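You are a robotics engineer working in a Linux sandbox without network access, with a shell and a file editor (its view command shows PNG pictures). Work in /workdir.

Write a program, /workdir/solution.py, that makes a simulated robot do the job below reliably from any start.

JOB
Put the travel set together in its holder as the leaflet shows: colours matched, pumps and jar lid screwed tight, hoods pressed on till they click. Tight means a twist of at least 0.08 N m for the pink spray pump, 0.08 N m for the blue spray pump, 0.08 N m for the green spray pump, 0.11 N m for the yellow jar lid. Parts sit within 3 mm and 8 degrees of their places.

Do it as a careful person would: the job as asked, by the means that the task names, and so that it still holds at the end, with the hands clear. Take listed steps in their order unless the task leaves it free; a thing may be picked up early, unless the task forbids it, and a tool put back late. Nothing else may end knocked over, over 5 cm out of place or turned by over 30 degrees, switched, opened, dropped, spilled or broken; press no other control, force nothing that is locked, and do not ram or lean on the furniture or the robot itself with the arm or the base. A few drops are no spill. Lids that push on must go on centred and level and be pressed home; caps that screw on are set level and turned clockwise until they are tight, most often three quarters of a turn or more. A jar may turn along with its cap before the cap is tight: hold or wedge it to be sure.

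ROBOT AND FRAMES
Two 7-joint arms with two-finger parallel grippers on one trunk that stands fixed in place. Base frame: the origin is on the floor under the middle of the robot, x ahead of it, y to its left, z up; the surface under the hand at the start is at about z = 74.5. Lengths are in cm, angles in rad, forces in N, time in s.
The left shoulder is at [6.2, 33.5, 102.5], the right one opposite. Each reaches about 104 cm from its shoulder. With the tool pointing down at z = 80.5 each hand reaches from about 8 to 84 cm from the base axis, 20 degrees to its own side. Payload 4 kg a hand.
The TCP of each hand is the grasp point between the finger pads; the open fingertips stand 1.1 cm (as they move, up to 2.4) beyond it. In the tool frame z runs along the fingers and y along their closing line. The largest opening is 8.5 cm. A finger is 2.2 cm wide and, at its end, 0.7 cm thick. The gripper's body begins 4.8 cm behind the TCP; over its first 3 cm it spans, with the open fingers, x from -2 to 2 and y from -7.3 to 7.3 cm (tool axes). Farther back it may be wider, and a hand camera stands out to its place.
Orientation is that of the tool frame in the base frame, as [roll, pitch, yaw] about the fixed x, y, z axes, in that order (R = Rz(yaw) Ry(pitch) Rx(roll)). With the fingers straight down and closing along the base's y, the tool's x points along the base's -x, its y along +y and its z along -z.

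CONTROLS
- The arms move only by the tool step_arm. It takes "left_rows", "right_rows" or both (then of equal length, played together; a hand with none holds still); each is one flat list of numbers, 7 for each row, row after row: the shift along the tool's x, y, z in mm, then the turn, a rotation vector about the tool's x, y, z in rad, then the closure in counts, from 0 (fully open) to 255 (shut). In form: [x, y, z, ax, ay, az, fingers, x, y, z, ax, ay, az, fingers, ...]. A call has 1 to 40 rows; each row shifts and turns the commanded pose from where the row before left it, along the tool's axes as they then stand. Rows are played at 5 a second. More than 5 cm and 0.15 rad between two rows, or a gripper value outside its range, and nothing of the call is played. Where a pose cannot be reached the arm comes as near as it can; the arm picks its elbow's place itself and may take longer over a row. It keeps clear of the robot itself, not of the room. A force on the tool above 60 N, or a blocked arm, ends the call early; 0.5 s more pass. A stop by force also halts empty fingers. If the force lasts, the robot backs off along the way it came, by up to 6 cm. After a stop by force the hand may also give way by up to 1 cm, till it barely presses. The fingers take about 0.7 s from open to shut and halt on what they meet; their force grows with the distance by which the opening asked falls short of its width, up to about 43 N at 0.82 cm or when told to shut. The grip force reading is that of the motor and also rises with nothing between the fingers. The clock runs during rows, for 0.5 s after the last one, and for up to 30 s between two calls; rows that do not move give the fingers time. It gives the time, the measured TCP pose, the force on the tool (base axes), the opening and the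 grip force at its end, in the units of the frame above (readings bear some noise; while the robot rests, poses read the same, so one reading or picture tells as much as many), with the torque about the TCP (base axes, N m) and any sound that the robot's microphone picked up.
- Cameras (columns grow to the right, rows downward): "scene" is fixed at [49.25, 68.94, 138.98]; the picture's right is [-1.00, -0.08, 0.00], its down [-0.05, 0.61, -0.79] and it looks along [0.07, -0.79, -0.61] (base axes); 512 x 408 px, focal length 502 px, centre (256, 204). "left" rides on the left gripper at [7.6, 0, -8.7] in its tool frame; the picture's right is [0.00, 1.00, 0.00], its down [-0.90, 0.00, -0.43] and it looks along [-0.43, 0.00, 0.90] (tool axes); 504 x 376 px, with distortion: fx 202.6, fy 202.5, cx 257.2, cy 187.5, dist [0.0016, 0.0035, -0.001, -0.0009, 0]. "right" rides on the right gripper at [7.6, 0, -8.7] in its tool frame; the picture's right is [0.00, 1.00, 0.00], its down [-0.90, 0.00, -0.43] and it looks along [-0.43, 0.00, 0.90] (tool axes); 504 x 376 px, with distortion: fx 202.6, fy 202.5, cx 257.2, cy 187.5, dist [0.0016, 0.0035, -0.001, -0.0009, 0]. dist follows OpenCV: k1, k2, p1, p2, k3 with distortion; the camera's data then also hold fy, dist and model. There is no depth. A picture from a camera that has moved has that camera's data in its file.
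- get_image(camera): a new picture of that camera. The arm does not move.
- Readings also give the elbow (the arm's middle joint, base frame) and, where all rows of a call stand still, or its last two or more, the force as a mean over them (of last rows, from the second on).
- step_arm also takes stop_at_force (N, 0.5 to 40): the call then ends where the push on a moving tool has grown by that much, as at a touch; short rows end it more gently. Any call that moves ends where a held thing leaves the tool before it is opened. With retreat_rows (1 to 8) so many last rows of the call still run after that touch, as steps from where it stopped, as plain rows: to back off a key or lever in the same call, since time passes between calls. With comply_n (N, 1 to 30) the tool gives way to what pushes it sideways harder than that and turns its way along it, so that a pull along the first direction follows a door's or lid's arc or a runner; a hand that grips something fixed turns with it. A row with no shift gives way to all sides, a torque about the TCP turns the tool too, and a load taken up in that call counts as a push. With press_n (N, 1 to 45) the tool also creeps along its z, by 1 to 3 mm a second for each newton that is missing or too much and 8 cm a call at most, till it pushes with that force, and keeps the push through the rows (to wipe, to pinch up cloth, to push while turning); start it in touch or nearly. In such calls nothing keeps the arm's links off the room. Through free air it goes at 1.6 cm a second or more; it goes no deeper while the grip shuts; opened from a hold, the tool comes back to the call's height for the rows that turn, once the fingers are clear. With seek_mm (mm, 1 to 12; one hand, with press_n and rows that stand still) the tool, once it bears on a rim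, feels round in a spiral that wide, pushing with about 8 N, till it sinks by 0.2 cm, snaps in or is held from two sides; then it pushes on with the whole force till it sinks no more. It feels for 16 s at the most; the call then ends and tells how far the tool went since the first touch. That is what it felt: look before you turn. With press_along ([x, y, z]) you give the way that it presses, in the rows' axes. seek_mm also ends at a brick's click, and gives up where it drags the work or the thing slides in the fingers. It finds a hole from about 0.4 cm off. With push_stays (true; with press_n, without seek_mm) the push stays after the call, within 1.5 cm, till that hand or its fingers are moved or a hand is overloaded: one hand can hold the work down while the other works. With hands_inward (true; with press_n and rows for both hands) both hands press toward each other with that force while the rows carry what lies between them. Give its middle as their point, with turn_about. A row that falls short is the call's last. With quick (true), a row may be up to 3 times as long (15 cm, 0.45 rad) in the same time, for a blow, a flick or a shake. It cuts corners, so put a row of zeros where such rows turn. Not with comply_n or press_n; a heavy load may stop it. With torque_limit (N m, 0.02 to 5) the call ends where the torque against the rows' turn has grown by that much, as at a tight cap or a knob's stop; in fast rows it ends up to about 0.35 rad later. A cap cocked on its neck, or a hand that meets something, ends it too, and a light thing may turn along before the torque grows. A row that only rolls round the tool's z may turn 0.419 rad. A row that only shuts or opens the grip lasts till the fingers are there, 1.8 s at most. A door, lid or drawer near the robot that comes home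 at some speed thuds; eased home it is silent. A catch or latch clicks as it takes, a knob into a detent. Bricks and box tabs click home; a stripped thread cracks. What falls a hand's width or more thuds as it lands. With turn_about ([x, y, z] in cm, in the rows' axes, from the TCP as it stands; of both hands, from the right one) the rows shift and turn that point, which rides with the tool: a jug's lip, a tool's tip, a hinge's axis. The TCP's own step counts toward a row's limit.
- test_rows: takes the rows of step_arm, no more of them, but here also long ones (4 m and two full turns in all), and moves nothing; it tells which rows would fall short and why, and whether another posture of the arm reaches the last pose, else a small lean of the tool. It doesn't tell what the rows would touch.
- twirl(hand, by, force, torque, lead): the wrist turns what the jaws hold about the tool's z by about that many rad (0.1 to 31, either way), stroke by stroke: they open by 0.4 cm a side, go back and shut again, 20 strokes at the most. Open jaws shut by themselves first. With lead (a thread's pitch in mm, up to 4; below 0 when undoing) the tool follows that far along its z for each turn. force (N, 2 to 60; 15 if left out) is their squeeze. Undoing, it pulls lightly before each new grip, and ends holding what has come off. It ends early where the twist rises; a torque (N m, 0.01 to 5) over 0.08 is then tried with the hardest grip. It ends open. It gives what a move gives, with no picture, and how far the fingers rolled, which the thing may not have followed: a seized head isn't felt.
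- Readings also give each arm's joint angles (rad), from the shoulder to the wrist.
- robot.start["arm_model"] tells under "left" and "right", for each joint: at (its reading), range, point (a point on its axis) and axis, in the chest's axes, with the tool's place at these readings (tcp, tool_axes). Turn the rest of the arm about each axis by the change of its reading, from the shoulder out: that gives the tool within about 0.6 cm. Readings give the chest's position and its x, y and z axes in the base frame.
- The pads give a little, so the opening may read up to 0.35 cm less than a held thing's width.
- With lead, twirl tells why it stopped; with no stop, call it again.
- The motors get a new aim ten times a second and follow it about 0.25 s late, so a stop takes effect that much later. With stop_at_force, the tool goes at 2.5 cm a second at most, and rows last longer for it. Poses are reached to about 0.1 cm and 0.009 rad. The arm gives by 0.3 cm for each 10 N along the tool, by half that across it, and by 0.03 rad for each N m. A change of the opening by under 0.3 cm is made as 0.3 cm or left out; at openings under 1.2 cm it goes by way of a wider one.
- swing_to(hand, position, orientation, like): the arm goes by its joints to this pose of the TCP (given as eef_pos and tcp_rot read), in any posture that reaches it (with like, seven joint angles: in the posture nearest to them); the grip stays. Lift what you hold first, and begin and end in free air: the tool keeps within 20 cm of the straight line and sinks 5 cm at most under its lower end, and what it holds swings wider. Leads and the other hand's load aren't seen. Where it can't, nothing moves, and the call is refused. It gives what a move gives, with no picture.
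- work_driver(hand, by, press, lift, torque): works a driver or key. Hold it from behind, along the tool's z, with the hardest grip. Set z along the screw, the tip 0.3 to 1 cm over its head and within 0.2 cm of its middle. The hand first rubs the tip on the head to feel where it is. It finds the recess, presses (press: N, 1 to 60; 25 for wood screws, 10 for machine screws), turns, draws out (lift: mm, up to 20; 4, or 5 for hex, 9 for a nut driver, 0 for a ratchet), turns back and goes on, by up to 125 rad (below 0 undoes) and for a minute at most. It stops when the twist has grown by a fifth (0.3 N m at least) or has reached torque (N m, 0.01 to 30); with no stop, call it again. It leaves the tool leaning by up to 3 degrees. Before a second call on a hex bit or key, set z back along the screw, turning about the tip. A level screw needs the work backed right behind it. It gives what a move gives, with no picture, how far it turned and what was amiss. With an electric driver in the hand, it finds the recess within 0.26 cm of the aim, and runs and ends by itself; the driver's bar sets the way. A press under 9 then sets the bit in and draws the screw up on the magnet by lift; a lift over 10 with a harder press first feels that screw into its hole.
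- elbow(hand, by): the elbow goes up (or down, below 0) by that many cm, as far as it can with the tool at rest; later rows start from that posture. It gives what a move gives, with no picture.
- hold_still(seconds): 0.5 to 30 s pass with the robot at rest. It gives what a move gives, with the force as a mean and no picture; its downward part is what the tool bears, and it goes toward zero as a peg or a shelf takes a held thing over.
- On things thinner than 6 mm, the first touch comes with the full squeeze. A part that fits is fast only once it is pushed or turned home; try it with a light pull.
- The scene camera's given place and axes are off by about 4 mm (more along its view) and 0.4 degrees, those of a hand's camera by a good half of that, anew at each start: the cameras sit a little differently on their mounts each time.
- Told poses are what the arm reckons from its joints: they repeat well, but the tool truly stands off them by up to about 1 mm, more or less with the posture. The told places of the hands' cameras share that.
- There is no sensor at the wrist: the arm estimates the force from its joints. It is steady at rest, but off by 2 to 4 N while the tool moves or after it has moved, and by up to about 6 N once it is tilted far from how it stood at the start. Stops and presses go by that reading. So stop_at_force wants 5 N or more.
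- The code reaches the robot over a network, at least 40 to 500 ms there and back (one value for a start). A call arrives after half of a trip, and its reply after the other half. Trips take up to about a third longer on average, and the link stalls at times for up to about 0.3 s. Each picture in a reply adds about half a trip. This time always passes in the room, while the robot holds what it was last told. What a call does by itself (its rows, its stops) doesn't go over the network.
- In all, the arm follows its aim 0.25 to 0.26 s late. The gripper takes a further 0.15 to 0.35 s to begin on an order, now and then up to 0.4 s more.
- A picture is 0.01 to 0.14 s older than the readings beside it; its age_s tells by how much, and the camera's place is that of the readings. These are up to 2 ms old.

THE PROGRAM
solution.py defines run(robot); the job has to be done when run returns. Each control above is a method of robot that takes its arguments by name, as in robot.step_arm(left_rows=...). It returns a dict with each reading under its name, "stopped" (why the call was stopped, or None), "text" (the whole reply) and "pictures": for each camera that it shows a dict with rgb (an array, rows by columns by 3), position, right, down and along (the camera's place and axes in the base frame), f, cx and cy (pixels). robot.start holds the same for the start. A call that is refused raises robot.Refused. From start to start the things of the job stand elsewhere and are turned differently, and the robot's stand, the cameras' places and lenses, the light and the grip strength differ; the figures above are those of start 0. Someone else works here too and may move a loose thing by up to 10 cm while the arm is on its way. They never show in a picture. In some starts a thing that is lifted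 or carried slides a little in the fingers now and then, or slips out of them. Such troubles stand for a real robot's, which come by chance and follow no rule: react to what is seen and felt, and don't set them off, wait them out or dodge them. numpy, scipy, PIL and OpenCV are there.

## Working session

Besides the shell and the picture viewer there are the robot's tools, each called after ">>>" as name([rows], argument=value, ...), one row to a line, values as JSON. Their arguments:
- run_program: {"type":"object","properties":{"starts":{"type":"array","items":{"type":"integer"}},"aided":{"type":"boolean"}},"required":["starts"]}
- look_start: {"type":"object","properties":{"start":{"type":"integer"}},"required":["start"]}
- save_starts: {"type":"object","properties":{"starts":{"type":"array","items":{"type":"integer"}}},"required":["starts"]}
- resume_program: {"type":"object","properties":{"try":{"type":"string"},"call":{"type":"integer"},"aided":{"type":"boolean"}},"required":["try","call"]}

Start 0 reads:
clock: 0.0
left_eef_pos: [53.93, 6.51, 109.82]
left_tcp_rot: [-3.141, 0.0, 3.141]
left_force: [0.0, 0.0, 0.0]
left_torque: [0.0, 0.0, 0.0]
left_finger_gap: 8.51
left_gripper_force: 0.1
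left_joint angles: [0.353, 0.618, -0.354, 0.86, 0.204, 1.689, 2.522]
left_elbow: [28.91, 25.21, 136.89]
right_eef_pos: [43.32, -42.44, 106.57]
right_tcp_rot: [-3.142, 0.002, 3.141]
right_force: [0.0, 0.0, 0.0]
right_torque: [0.0, 0.0, 0.0]
right_finger_gap: 8.51
right_gripper_force: 0.0
right_joint angles: [0.59, 0.272, 1.101, 1.616, -0.244, 1.403, -2.604]
right_elbow: [16.29, -27.11, 142.91]
chest position: [-0.02, 0.0, 102.49]
chest axes: [[1.0, 0.0004, 0.0], [-0.0004, 1.0, 0.0], [0.0, 0.0, 1.0]]
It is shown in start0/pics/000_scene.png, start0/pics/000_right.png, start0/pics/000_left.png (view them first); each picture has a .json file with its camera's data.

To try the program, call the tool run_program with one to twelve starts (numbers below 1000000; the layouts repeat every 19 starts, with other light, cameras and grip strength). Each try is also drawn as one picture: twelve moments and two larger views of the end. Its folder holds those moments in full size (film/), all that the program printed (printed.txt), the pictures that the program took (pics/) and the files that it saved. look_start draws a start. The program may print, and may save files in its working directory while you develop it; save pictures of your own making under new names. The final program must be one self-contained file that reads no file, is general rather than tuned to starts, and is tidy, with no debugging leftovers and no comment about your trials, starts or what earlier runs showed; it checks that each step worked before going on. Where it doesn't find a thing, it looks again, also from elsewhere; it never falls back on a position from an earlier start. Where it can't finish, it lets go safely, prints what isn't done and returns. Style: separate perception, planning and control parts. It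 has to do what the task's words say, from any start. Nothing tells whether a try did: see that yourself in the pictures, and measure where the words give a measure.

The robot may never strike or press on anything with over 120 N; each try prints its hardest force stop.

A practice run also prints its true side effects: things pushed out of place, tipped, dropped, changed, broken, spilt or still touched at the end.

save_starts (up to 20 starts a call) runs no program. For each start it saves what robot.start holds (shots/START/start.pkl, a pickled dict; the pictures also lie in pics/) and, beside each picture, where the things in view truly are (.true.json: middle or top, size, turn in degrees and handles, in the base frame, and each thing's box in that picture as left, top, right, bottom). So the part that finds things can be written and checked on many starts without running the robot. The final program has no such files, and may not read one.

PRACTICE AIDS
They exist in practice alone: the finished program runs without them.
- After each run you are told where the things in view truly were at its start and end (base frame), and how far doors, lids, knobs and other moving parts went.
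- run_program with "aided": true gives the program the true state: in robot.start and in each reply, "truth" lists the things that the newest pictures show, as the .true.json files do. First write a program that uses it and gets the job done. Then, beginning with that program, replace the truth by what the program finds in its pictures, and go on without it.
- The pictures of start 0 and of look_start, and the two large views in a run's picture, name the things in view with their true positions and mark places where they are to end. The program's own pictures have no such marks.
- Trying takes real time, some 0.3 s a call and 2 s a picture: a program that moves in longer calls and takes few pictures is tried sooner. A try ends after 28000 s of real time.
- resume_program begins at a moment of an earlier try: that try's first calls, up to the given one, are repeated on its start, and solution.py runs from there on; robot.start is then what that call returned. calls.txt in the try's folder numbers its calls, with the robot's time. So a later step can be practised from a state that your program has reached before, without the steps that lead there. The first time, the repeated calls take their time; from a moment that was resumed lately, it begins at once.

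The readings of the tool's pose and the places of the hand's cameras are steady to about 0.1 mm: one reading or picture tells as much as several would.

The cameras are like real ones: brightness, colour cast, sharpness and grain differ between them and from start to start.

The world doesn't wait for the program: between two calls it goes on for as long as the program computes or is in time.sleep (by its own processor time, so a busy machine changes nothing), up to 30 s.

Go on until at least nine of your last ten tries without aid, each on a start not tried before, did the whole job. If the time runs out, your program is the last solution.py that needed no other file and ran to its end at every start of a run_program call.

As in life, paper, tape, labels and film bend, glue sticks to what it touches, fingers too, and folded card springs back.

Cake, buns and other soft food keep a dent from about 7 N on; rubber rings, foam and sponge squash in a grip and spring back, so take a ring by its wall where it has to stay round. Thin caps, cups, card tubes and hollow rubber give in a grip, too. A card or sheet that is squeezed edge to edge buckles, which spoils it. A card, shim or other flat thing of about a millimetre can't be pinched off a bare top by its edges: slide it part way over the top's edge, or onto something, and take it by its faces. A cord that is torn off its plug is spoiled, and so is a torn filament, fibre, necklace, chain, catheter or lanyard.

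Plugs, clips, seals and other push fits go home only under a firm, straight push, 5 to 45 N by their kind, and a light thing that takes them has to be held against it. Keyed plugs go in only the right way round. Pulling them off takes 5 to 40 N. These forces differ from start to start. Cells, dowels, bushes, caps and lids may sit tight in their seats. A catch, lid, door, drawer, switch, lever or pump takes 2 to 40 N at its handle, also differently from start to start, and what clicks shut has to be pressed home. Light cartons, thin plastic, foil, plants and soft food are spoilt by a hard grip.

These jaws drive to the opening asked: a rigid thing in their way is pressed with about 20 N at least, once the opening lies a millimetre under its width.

```bash
cd /workdir; ls -laR . | head -50; for f in start0/pics/*.json; do echo $f; cat $f; echo; done; nproc; free -g; python3 -c "import numpy, scipy, cv2, PIL, sys; print(numpy.__version__, scipy.__version__, cv2.__version__, PIL.__version__, sys.version)"
```

```text
.:
total 16
drwxr-xr-x  4 agent agent 4096 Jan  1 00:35 .
drwxr-xr-x 22 root  root  4096 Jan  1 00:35 ..
drwxr-xr-x  2 agent agent 4096 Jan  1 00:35 pics
drwxr-xr-x  3 agent agent 4096 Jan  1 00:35 start0

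./pics:
total 8
drwxr-xr-x 2 agent agent 4096 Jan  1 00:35 .
drwxr-xr-x 4 agent agent 4096 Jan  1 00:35 ..

./start0:
total 12
drwxr-xr-x 3 agent agent 4096 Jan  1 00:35 .
drwxr-xr-x 4 agent agent 4096 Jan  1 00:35 ..
drwxr-xr-x 2 agent agent 4096 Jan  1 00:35 pics

./start0/pics:
total 884
drwxr-xr-x 2 agent agent   4096 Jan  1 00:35 .
drwxr-xr-x 3 agent agent   4096 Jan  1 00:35 ..
-rw-r--r-- 1 agent agent    270 Jan  1  1970 000_left.json
-rw-r--r-- 1 agent agent 302316 Jan  1  1970 000_left.png
-rw-r--r-- 1 agent agent    268 Jan  1  1970 000_right.json
-rw-r--r-- 1 agent agent 248003 Jan  1  1970 000_right.png
-rw-r--r-- 1 agent agent    197 Jan  1  1970 000_scene.json
-rw-r--r-- 1 agent agent 327926 Jan  1  1970 000_scene.png
start0/pics/000_left.json
{"position": [46.32, 6.48, 118.58], "right": [0.0003, 1.0, -0.0008], "down": [0.9022, 0.0001, 0.4313], "along": [0.4313, -0.0008, -0.9022], "f": 202.6, "cx": 257.2, "cy": 187.5, "fy": 202.5, "dist": [0.0016, 0.0035, -0.001, -0.0009, 0], "model": "radial", "age_s": 0.04}
start0/pics/000_right.json
{"position": [35.69, -42.5, 115.22], "right": [-0.0, 1.0, -0.0013], "down": [0.9019, 0.0006, 0.432], "along": [0.432, -0.0012, -0.9019], "f": 202.6, "cx": 257.2, "cy": 187.5, "fy": 202.5, "dist": [0.0016, 0.0035, -0.001, -0.0009, 0], "model": "radial", "age_s": 0.032}
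start0/pics/000_scene.json
{"position": [49.25, 68.94, 138.98], "right": [-0.9966, -0.0827, 0.0], "down": [-0.0508, 0.6125, -0.7888], "along": [0.0652, -0.7861, -0.6146], "f": 502.0, "cx": 256.0, "cy": 204.0, "age_s": 0.092}
2
               total        used        free      shared  buff/cache   available
Mem:               3           0           3           0           0           3
Swap:              0           0           0
2.3.5 1.16.1 4.12.0 12.3.0 3.13.15 (main, Aug  5 2026, 12:25:43) [GCC 15.3.0]
```

View /workdir/start0/pics/000_scene.png

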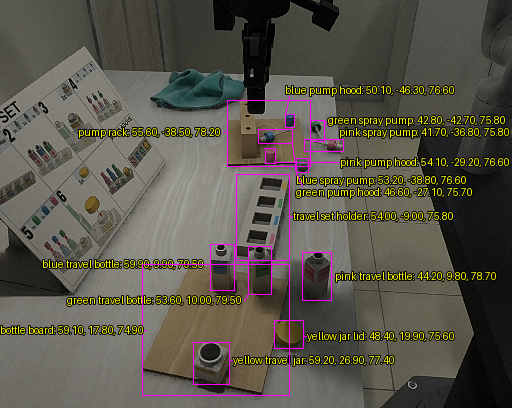

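View /workdir/start0/pics/000_left.png

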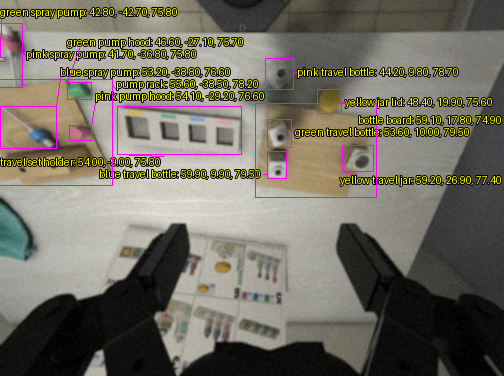

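View /workdir/start0/pics/000_right.png

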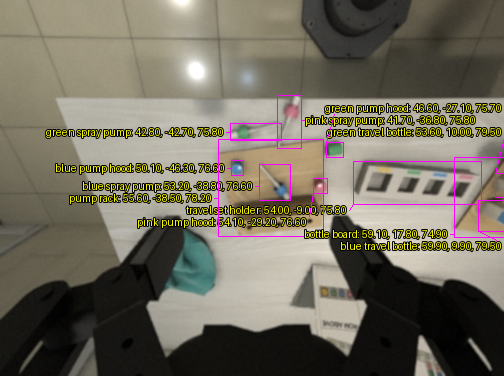

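>>> save_starts(starts=[0,1,2,3,4,5,6,7,8,9,10,11,12,13,14,15,16,17,18])

```text
shots/0: start.pkl, pics/000_scene.true.json, pics/000_right.true.json, pics/000_left.true.json
shots/1: start.pkl, pics/000_scene.true.json, pics/000_right.true.json, pics/000_left.true.json
shots/2: start.pkl, pics/000_scene.true.json, pics/000_right.true.json, pics/000_left.true.json
shots/3: start.pkl, pics/000_scene.true.json, pics/000_right.true.json, pics/000_left.true.json
shots/4: start.pkl, pics/000_scene.true.json, pics/000_right.true.json, pics/000_left.true.json
shots/5: start.pkl, pics/000_scene.true.json, pics/000_right.true.json, pics/000_left.true.json
shots/6: start.pkl, pics/000_scene.true.json, pics/000_right.true.json, pics/000_left.true.json
shots/7: start.pkl, pics/000_scene.true.json, pics/000_right.true.json, pics/000_left.true.json
shots/8: start.pkl, pics/000_scene.true.json, pics/000_right.true.json, pics/000_left.true.json
shots/9: start.pkl, pics/000_scene.true.json, pics/000_right.true.json, pics/000_left.true.json
shots/10: start.pkl, pics/000_scene.true.json, pics/000_right.true.json, pics/000_left.true.json
shots/11: start.pkl, pics/000_scene.true.json, pics/000_right.true.json, pics/000_left.true.json
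shots/12: start.pkl, pics/000_scene.true.json, pics/000_right.true.json, pics/000_left.true.json
shots/13: start.pkl, pics/000_scene.true.json, pics/000_right.true.json, pics/000_left.true.json
shots/14: start.pkl, pics/000_scene.true.json, pics/000_right.true.json, pics/000_left.true.json
shots/15: start.pkl, pics/000_scene.true.json, pics/000_right.true.json, pics/000_left.true.json
shots/16: start.pkl, pics/000_scene.true.json, pics/000_right.true.json, pics/000_left.true.json
shots/17: start.pkl, pics/000_scene.true.json, pics/000_right.true.json, pics/000_left.true.json
shots/18: start.pkl, pics/000_scene.true.json, pics/000_right.true.json, pics/000_left.true.json
```

```bash
cd /workdir; ls -R shots/0; cat shots/0/pics/000_scene.true.json; python3 -c "
import pickle
d=pickle.load(open('shots/0/start.pkl','rb'))
for k,v in d.items():
    if k=='pictures':
        for c,p in v.items(): print(c,{a:(b if a!='rgb' else b.shape) for a,b in p.items()})
    else: print(k,':',v)
"
```

```text
shots/0:
pics
start.pkl

shots/0/pics:
000_left.json
000_left.png
000_left.true.json
000_right.json
000_right.png
000_right.true.json
000_scene.json
000_scene.png
000_scene.true.json
{"time_s": 0.0, "things": [{"name": "travel set holder", "centre": [54.0, -9.0, 75.8], "size": [23.2, 6.8, 2.6], "yaw": -96.0, "tilt": 0, "foot_top_z": [74.5, 77.1], "box": [236, 174, 289, 260]}, {"name": "pink travel bottle", "centre": [44.2, 9.8, 78.7], "size": [3.2, 3.2, 8.4], "yaw": 131.0, "tilt": 0, "foot_top_z": [74.5, 82.9], "box": [302, 252, 331, 300]}, {"name": "blue travel bottle", "centre": [59.9, 9.9, 79.5], "size": [3.2, 3.2, 8.4], "yaw": 178.0, "tilt": 0, "foot_top_z": [75.3, 83.7], "box": [210, 244, 234, 290]}, {"name": "green travel bottle", "centre": [53.6, 10.0, 79.5], "size": [3.2, 3.2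, 8.4], "yaw": -66.0, "tilt": 0, "foot_top_z": [75.3, 83.7], "box": [248, 246, 271, 294]}, {"name": "yellow travel jar", "centre": [59.2, 26.9, 77.4], "size": [4.0, 4.0, 4.3], "yaw": 166.0, "tilt": 0, "foot_top_z": [75.3, 79.6], "box": [193, 342, 229, 384]}, {"name": "pink spray pump", "centre": [41.7, -36.8, 75.8], "size": [2.6, 2.6, 9.7], "yaw": -19.0, "tilt": 90, "foot_top_z": [74.5, 77.1], "box": [304, 139, 343, 151]}, {"name": "pink pump hood", "centre": [54.1, -29.2, 76.6], "size": [2.4, 2.4, 2.6], "yaw": -121.0, "tilt": 0, "foot_top_z": [75.3, 77.9], "box": [265, 148, 275, 163]}, {"name": "blue spray pump", "centre": [53.2, -38.8, 76.6], "size": [2.6, 2.6, 9.7], "yaw": -66.0, "tilt": 90, "foot_top_z": [75.3, 77.9], "box": [258, 129, 292, 143]}, {"name": "blue pump hood", "centre": [50.1, -46.3, 76.6], "size": [2.4, 2.4, 2.6], "yaw": -33.0, "tilt": 0, "foot_top_z": [75.3, 77.9], "box": [285, 114, 294, 127]}, {"name": "green spray pump", "centre": [42.8, -42.7, 75.8], "size": [2.6, 2.6, 9.7], "yaw": 104.0, "tilt": 90, "foot_top_z": [74.5, 77.1], "box": [310, 120, 324, 141]}, {"name": "green pump hood", "centre": [46.6, -27.1, 75.7], "size": [2.4, 2.4, 2.6], "yaw": -169.0, "tilt": 90, "foot_top_z": [74.0, 77.3], "box": [296, 158, 308, 172]}, {"name": "yellow jar lid", "centre": [48.4, 19.9, 75.6], "size": [4.2, 4.2, 1.3], "yaw": 31.0, "tilt": 12, "foot_top_z": [74.3, 76.8], "box": [274, 320, 303, 348]}, {"name": "pump rack", "centre": [55.6, -38.5, 78.2], "size": [21.0, 19.0, 7.4], "yaw": -83.0, "tilt": 0, "foot_top_z": [74.5, 81.9], "box": [227, 100, 310, 166]}, {"name": "bottle board", "centre": [59.1, 17.8, 74.9], "size": [22.0, 18.0, 0.8], "yaw": -98.0, "tilt": 0, "foot_top_z": [74.5, 75.3], "box": [142, 264, 289, 395]}]}stopped : None
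text : clock: 0.0
left_eef_pos: [53.93, 6.51, 109.82]
left_tcp_rot: [-3.141, 0.0, 3.141]
left_force: [0.0, 0.0, 0.0]
left_torque: [0.0, 0.0, 0.0]
left_finger_gap: 8.51
left_gripper_force: 0.1
left_joint angles: [0.353, 0.618, -0.354, 0.86, 0.204, 1.689, 2.522]
left_elbow: [28.91, 25.21, 136.89]
right_eef_pos: [43.32, -42.44, 106.57]
right_tcp_rot: [-3.142, 0.002, 3.141]
right_force: [0.0, 0.0, 0.0]
right_torque: [0.0, 0.0, 0.0]
right_finger_gap: 8.51
right_gripper_force: 0.0
right_joint angles: [0.59, 0.272, 1.101, 1.616, -0.244, 1.403, -2.604]
right_elbow: [16.29, -27.11, 142.91]
chest position: [-0.02, 0.0, 102.49]
chest axes: [[1.0, 0.0004, 0.0], [-0.0004, 1.0, 0.0], [0.0, 0.0, 1.0]]
clock : 0.0
left_eef_pos : [53.93, 6.51, 109.82]
left_tcp_rot : [-3.141, 0.0, 3.141]
left_force : [0.0, 0.0, 0.0]
left_torque : [0.0, 0.0, 0.0]
left_finger_gap : 8.51
left_gripper_force : 0.1
left_joint angles : [0.353, 0.618, -0.354, 0.86, 0.204, 1.689, 2.522]
left_elbow : [28.91, 25.21, 136.89]
right_eef_pos : [43.32, -42.44, 106.57]
right_tcp_rot : [-3.142, 0.002, 3.141]
right_force : [0.0, 0.0, 0.0]
right_torque : [0.0, 0.0, 0.0]
right_finger_gap : 8.51
right_gripper_force : 0.0
right_joint angles : [0.59, 0.272, 1.101, 1.616, -0.244, 1.403, -2.604]
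right_elbow : [16.29, -27.11, 142.91]
chest position : [-0.02, 0.0, 102.49]
chest axes : [[1.0, 0.0004, 0.0], [-0.0004, 1.0, 0.0], [0.0, 0.0, 1.0]]
scene {'position': array([ 49.25,  68.94, 138.98]), 'right': array([-0.9966, -0.0827,  0.    ]), 'down': array([-0.0508,  0.6125, -0.7888]), 'along': array([ 0.0652, -0.7861, -0.6146]), 'f': 502.0, 'cx': 256.0, 'cy': 204.0, 'age_s': 0.092, 'rgb': (408, 512, 3)}
right {'position': array([ 35.69, -42.5 , 115.22]), 'right': array([-0.    ,  1.    , -0.0013]), 'down': array([9.019e-01, 6.000e-04, 4.320e-01]), 'along': array([ 0.432 , -0.0012, -0.9019]), 'f': 202.6, 'cx': 257.2, 'cy': 187.5, 'fy': 202.5, 'dist': array([ 0.0016,  0.0035, -0.001 , -0.0009,  0.    ]), 'model': 'radial', 'age_s': 0.032, 'rgb': (376, 504, 3)}
left {'position': array([ 46.32,   6.48, 118.58]), 'right': array([ 3.e-04,  1.e+00, -8.e-04]), 'down': array([9.022e-01, 1.000e-04, 4.313e-01]), 'along': array([ 4.313e-01, -8.000e-04, -9.022e-01]), 'f': 202.6, 'cx': 257.2, 'cy': 187.5, 'fy': 202.5, 'dist': array([ 0.0016,  0.0035, -0.001 , -0.0009,  0.    ]), 'model': 'radial', 'age_s': 0.04, 'rgb': (376, 504, 3)}
arm_model : {'left': {'at': [0.35256, 0.61854, -0.35413, 0.86027, 0.20385, 1.68965, 2.5213], 'range': [[-3.05433, 3.05433], [-2.19911, 2.19911], [-3.05433, 3.05433], [0.03491, 2.53073], [-3.05433, 3.05433], [-2.04204, 2.04204], [-3.05433, 3.05433]], 'point': [[6.0, 33.0, -12.84], [6.19, 33.5, 0.0], [17.85, 29.89, 17.14], [28.93, 25.18, 34.41], [45.39, 12.65, 37.02], [53.94, 6.52, 38.29], [53.93, 6.5, 21.54]], 'axis': [[0.0, 0.0, -1.0], [0.3453, 0.9385, 0.0], [0.5442, -0.2002, 0.8147], [0.589, 0.7827, -0.2011], [0.8078, -0.5773, 0.1192], [0.5814, 0.8136, -0.0001], [0.0004, -0.0004, -1.0]], 'slides': [False, False, False, False, False, False, False], 'tcp':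 [53.94, 6.49, 7.34], 'tool_axes': [[-1.0, 0.0002, -0.0004], [0.0002, 1.0, -0.0004], [0.0004, -0.0004, -1.0]]}, 'right': {'at': [0.58957, 0.27192, 1.1006, 1.61635, -0.24522, 1.40342, -2.60403], 'range': [[-3.05433, 3.05433], [-2.19911, 2.19911], [-3.05433, 3.05433], [0.03491, 2.53073], [-3.05433, 3.05433], [-2.04204, 2.04204], [-3.05433, 3.05433]], 'point': [[6.0, -33.0, -12.84], [6.3, -33.45, 0.0], [11.35, -30.84, 20.27], [16.34, -27.15, 40.38], [34.29, -37.13, 36.78], [43.28, -42.46, 35.03], [43.31, -42.45, 18.28]], 'axis': [[0.0, 0.0, 1.0], [-0.556, 0.8312, 0.0], [-0.2232, -0.1493, -0.9633], [0.4619, 0.854, -0.2394], [-0.8473, 0.5047, 0.1654], [0.5117, 0.8592, 0.0], [-0.0011, 0.0006, 1.0]], 'slides': [False, False, False, False, False, False, False], 'tcp': [43.32, -42.46, 4.08], 'tool_axes': [[-1.0, -0.0003, -0.0011], [-0.0003, 1.0, -0.0006], [0.0011, -0.0006, -1.0]]}}
```

```bash
cd /workdir; mkdir -p tmp; python3 -c "
from PIL import Image
import pickle, numpy as np
ims=[]
for s in range(19):
    d=pickle.load(open(f'shots/{s}/start.pkl','rb'))
    ims.append(d['pictures']['scene']['rgb'])
for k in range(0,19,6):
    sub=ims[k:k+6]
    while len(sub)<6: sub.append(np.zeros_like(ims[0]))
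    Image.fromarray(np.vstack([np.hstack(sub[:3]),np.hstack(sub[3:])])).save(f'tmp/sc{k}.png')
d=pickle.load(open('shots/0/start.pkl','rb'))
Image.fromarray(d['pictures']['scene']['rgb']).resize((1536,1224),Image.BICUBIC).save('tmp/s0.png')
"
python3 -c "
import json
for s in range(19):
    print('---',s)
    T={}
    for c in ['scene','left','right']:
        for t in json.load(open(f'shots/{s}/pics/000_{c}.true.json'))['things']: T[t['name']]=t
    for n,t in T.items(): print('  ',n,t['centre'],t['size'] if s<3 else '',t['yaw'],t['tilt'],t['foot_top_z'])
" | head -120
```

```text
--- 0
   travel set holder [54.0, -9.0, 75.8] [23.2, 6.8, 2.6] -96.0 0 [74.5, 77.1]
   pink travel bottle [44.2, 9.8, 78.7] [3.2, 3.2, 8.4] 131.0 0 [74.5, 82.9]
   blue travel bottle [59.9, 9.9, 79.5] [3.2, 3.2, 8.4] 178.0 0 [75.3, 83.7]
   green travel bottle [53.6, 10.0, 79.5] [3.2, 3.2, 8.4] -66.0 0 [75.3, 83.7]
   yellow travel jar [59.2, 26.9, 77.4] [4.0, 4.0, 4.3] 166.0 0 [75.3, 79.6]
   pink spray pump [41.7, -36.8, 75.8] [2.6, 2.6, 9.7] -19.0 90 [74.5, 77.1]
   pink pump hood [54.1, -29.2, 76.6] [2.4, 2.4, 2.6] -121.0 0 [75.3, 77.9]
   blue spray pump [53.2, -38.8, 76.6] [2.6, 2.6, 9.7] -66.0 90 [75.3, 77.9]
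   blue pump hood [50.1, -46.3, 76.6] [2.4, 2.4, 2.6] -33.0 0 [75.3, 77.9]
   green spray pump [42.8, -42.7, 75.8] [2.6, 2.6, 9.7] 104.0 90 [74.5, 77.1]
   green pump hood [46.6, -27.1, 75.7] [2.4, 2.4, 2.6] -169.0 90 [74.0, 77.3]
   yellow jar lid [48.4, 19.9, 75.6] [4.2, 4.2, 1.3] 31.0 12 [74.3, 76.8]
   pump rack [55.6, -38.5, 78.2] [21.0, 19.0, 7.4] -83.0 0 [74.5, 81.9]
   bottle board [59.1, 17.8, 74.9] [22.0, 18.0, 0.8] -98.0 0 [74.5, 75.3]
--- 1
   travel set holder [60.1, 1.2, 75.8] [23.2, 6.8, 2.6] 42.0 0 [74.5, 77.1]
   pink travel bottle [67.3, 41.3, 78.7] [3.2, 3.2, 8.4] -31.0 0 [74.5, 82.9]
   blue travel bottle [64.7, 20.4, 79.5] [3.2, 3.2, 8.4] -5.0 0 [75.3, 83.7]
   green travel bottle [59.0, 38.9, 79.5] [3.2, 3.2, 8.4] -72.0 0 [75.3, 83.7]
   yellow travel jar [42.9, 22.7, 76.6] [4.0, 4.0, 4.3] -69.0 0 [74.5, 78.8]
   pink spray pump [40.7, -25.2, 75.8] [2.6, 2.6, 9.7] -1.0 90 [74.5, 77.1]
   pink pump hood [59.3, -40.8, 76.6] [2.4, 2.4, 2.6] -169.0 0 [75.3, 77.9]
   blue spray pump [44.6, -40.6, 75.8] [2.6, 2.6, 9.7] -133.0 90 [74.0, 77.6]
   blue pump hood [64.4, -16.4, 75.8] [2.4, 2.4, 2.6] 172.0 0 [74.5, 77.1]
   green spray pump [49.5, -17.8, 75.8] [2.6, 2.6, 9.7] 123.0 90 [74.3, 77.3]
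   green pump hood [53.2, -40.9, 76.6] [2.4, 2.4, 2.6] -178.0 0 [75.3, 77.9]
   yellow jar lid [43.0, 38.8, 75.1] [4.2, 4.2, 1.3] 80.0 0 [74.5, 75.8]
   pump rack [53.9, -30.9, 78.2] [21.0, 19.0, 7.4] -86.0 0 [74.5, 81.9]
   bottle board [56.5, 29.0, 74.9] [22.0, 18.0, 0.8] -90.0 0 [74.5, 75.3]
   travel set leaflet [89.6, 7.3, 87.8] [42.0, 19.3, 26.5] -97.0 0 [74.5, 101.0]
--- 2
   travel set holder [52.4, 4.0, 75.8] [23.2, 6.8, 2.6] -1.0 0 [74.5, 77.1]
   pink travel bottle [58.7, 12.4, 76.1] [3.2, 3.2, 8.4] -145.0 90 [74.5, 77.7]
   blue travel bottle [38.1, 20.8, 78.7] [3.2, 3.2, 8.4] 153.0 0 [74.5, 82.9]
   green travel bottle [32.6, 35.4, 78.7] [3.2, 3.2, 8.4] -146.0 0 [74.5, 82.9]
   yellow travel jar [52.2, 22.8, 77.4] [4.0, 4.0, 4.3] 30.0 0 [75.3, 79.6]
   pink spray pump [33.8, -21.7, 75.8] [2.6, 2.6, 9.7] -29.0 90 [74.5, 77.1]
   pink pump hood [33.3, -39.7, 75.8] [2.4, 2.4, 2.6] -47.0 0 [74.5, 77.1]
   blue spray pump [56.3, -36.1, 75.8] [2.6, 2.6, 9.7] 178.0 90 [74.5, 77.1]
   blue pump hood [46.7, -29.6, 76.6] [2.4, 2.4, 2.6] 104.0 0 [75.3, 77.9]
   green spray pump [30.2, -32.2, 75.8] [2.6, 2.6, 9.7] 16.0 90 [74.0, 77.6]
   green pump hood [50.6, -13.8, 75.7] [2.4, 2.4, 2.6] 177.0 90 [74.0, 77.3]
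   yellow jar lid [44.2, 36.8, 75.7] [4.2, 4.2, 1.3] 10.0 18 [74.3, 77.1]
   pump rack [47.4, -26.5, 78.2] [21.0, 19.0, 7.4] -86.0 0 [74.5, 81.9]
   bottle board [51.1, 27.0, 74.9] [22.0, 18.0, 0.8] -65.0 0 [74.5, 75.3]Traceback (most recent call last):
  File "<string>", line 8, in <module>
    for n,t in T.items(): print('  ',n,t['centre'],t['size'] if s<3 else '',t['yaw'],t['tilt'],t['foot_top_z'])
                                                   ~^^^^^^^^
KeyError: 'size'
```

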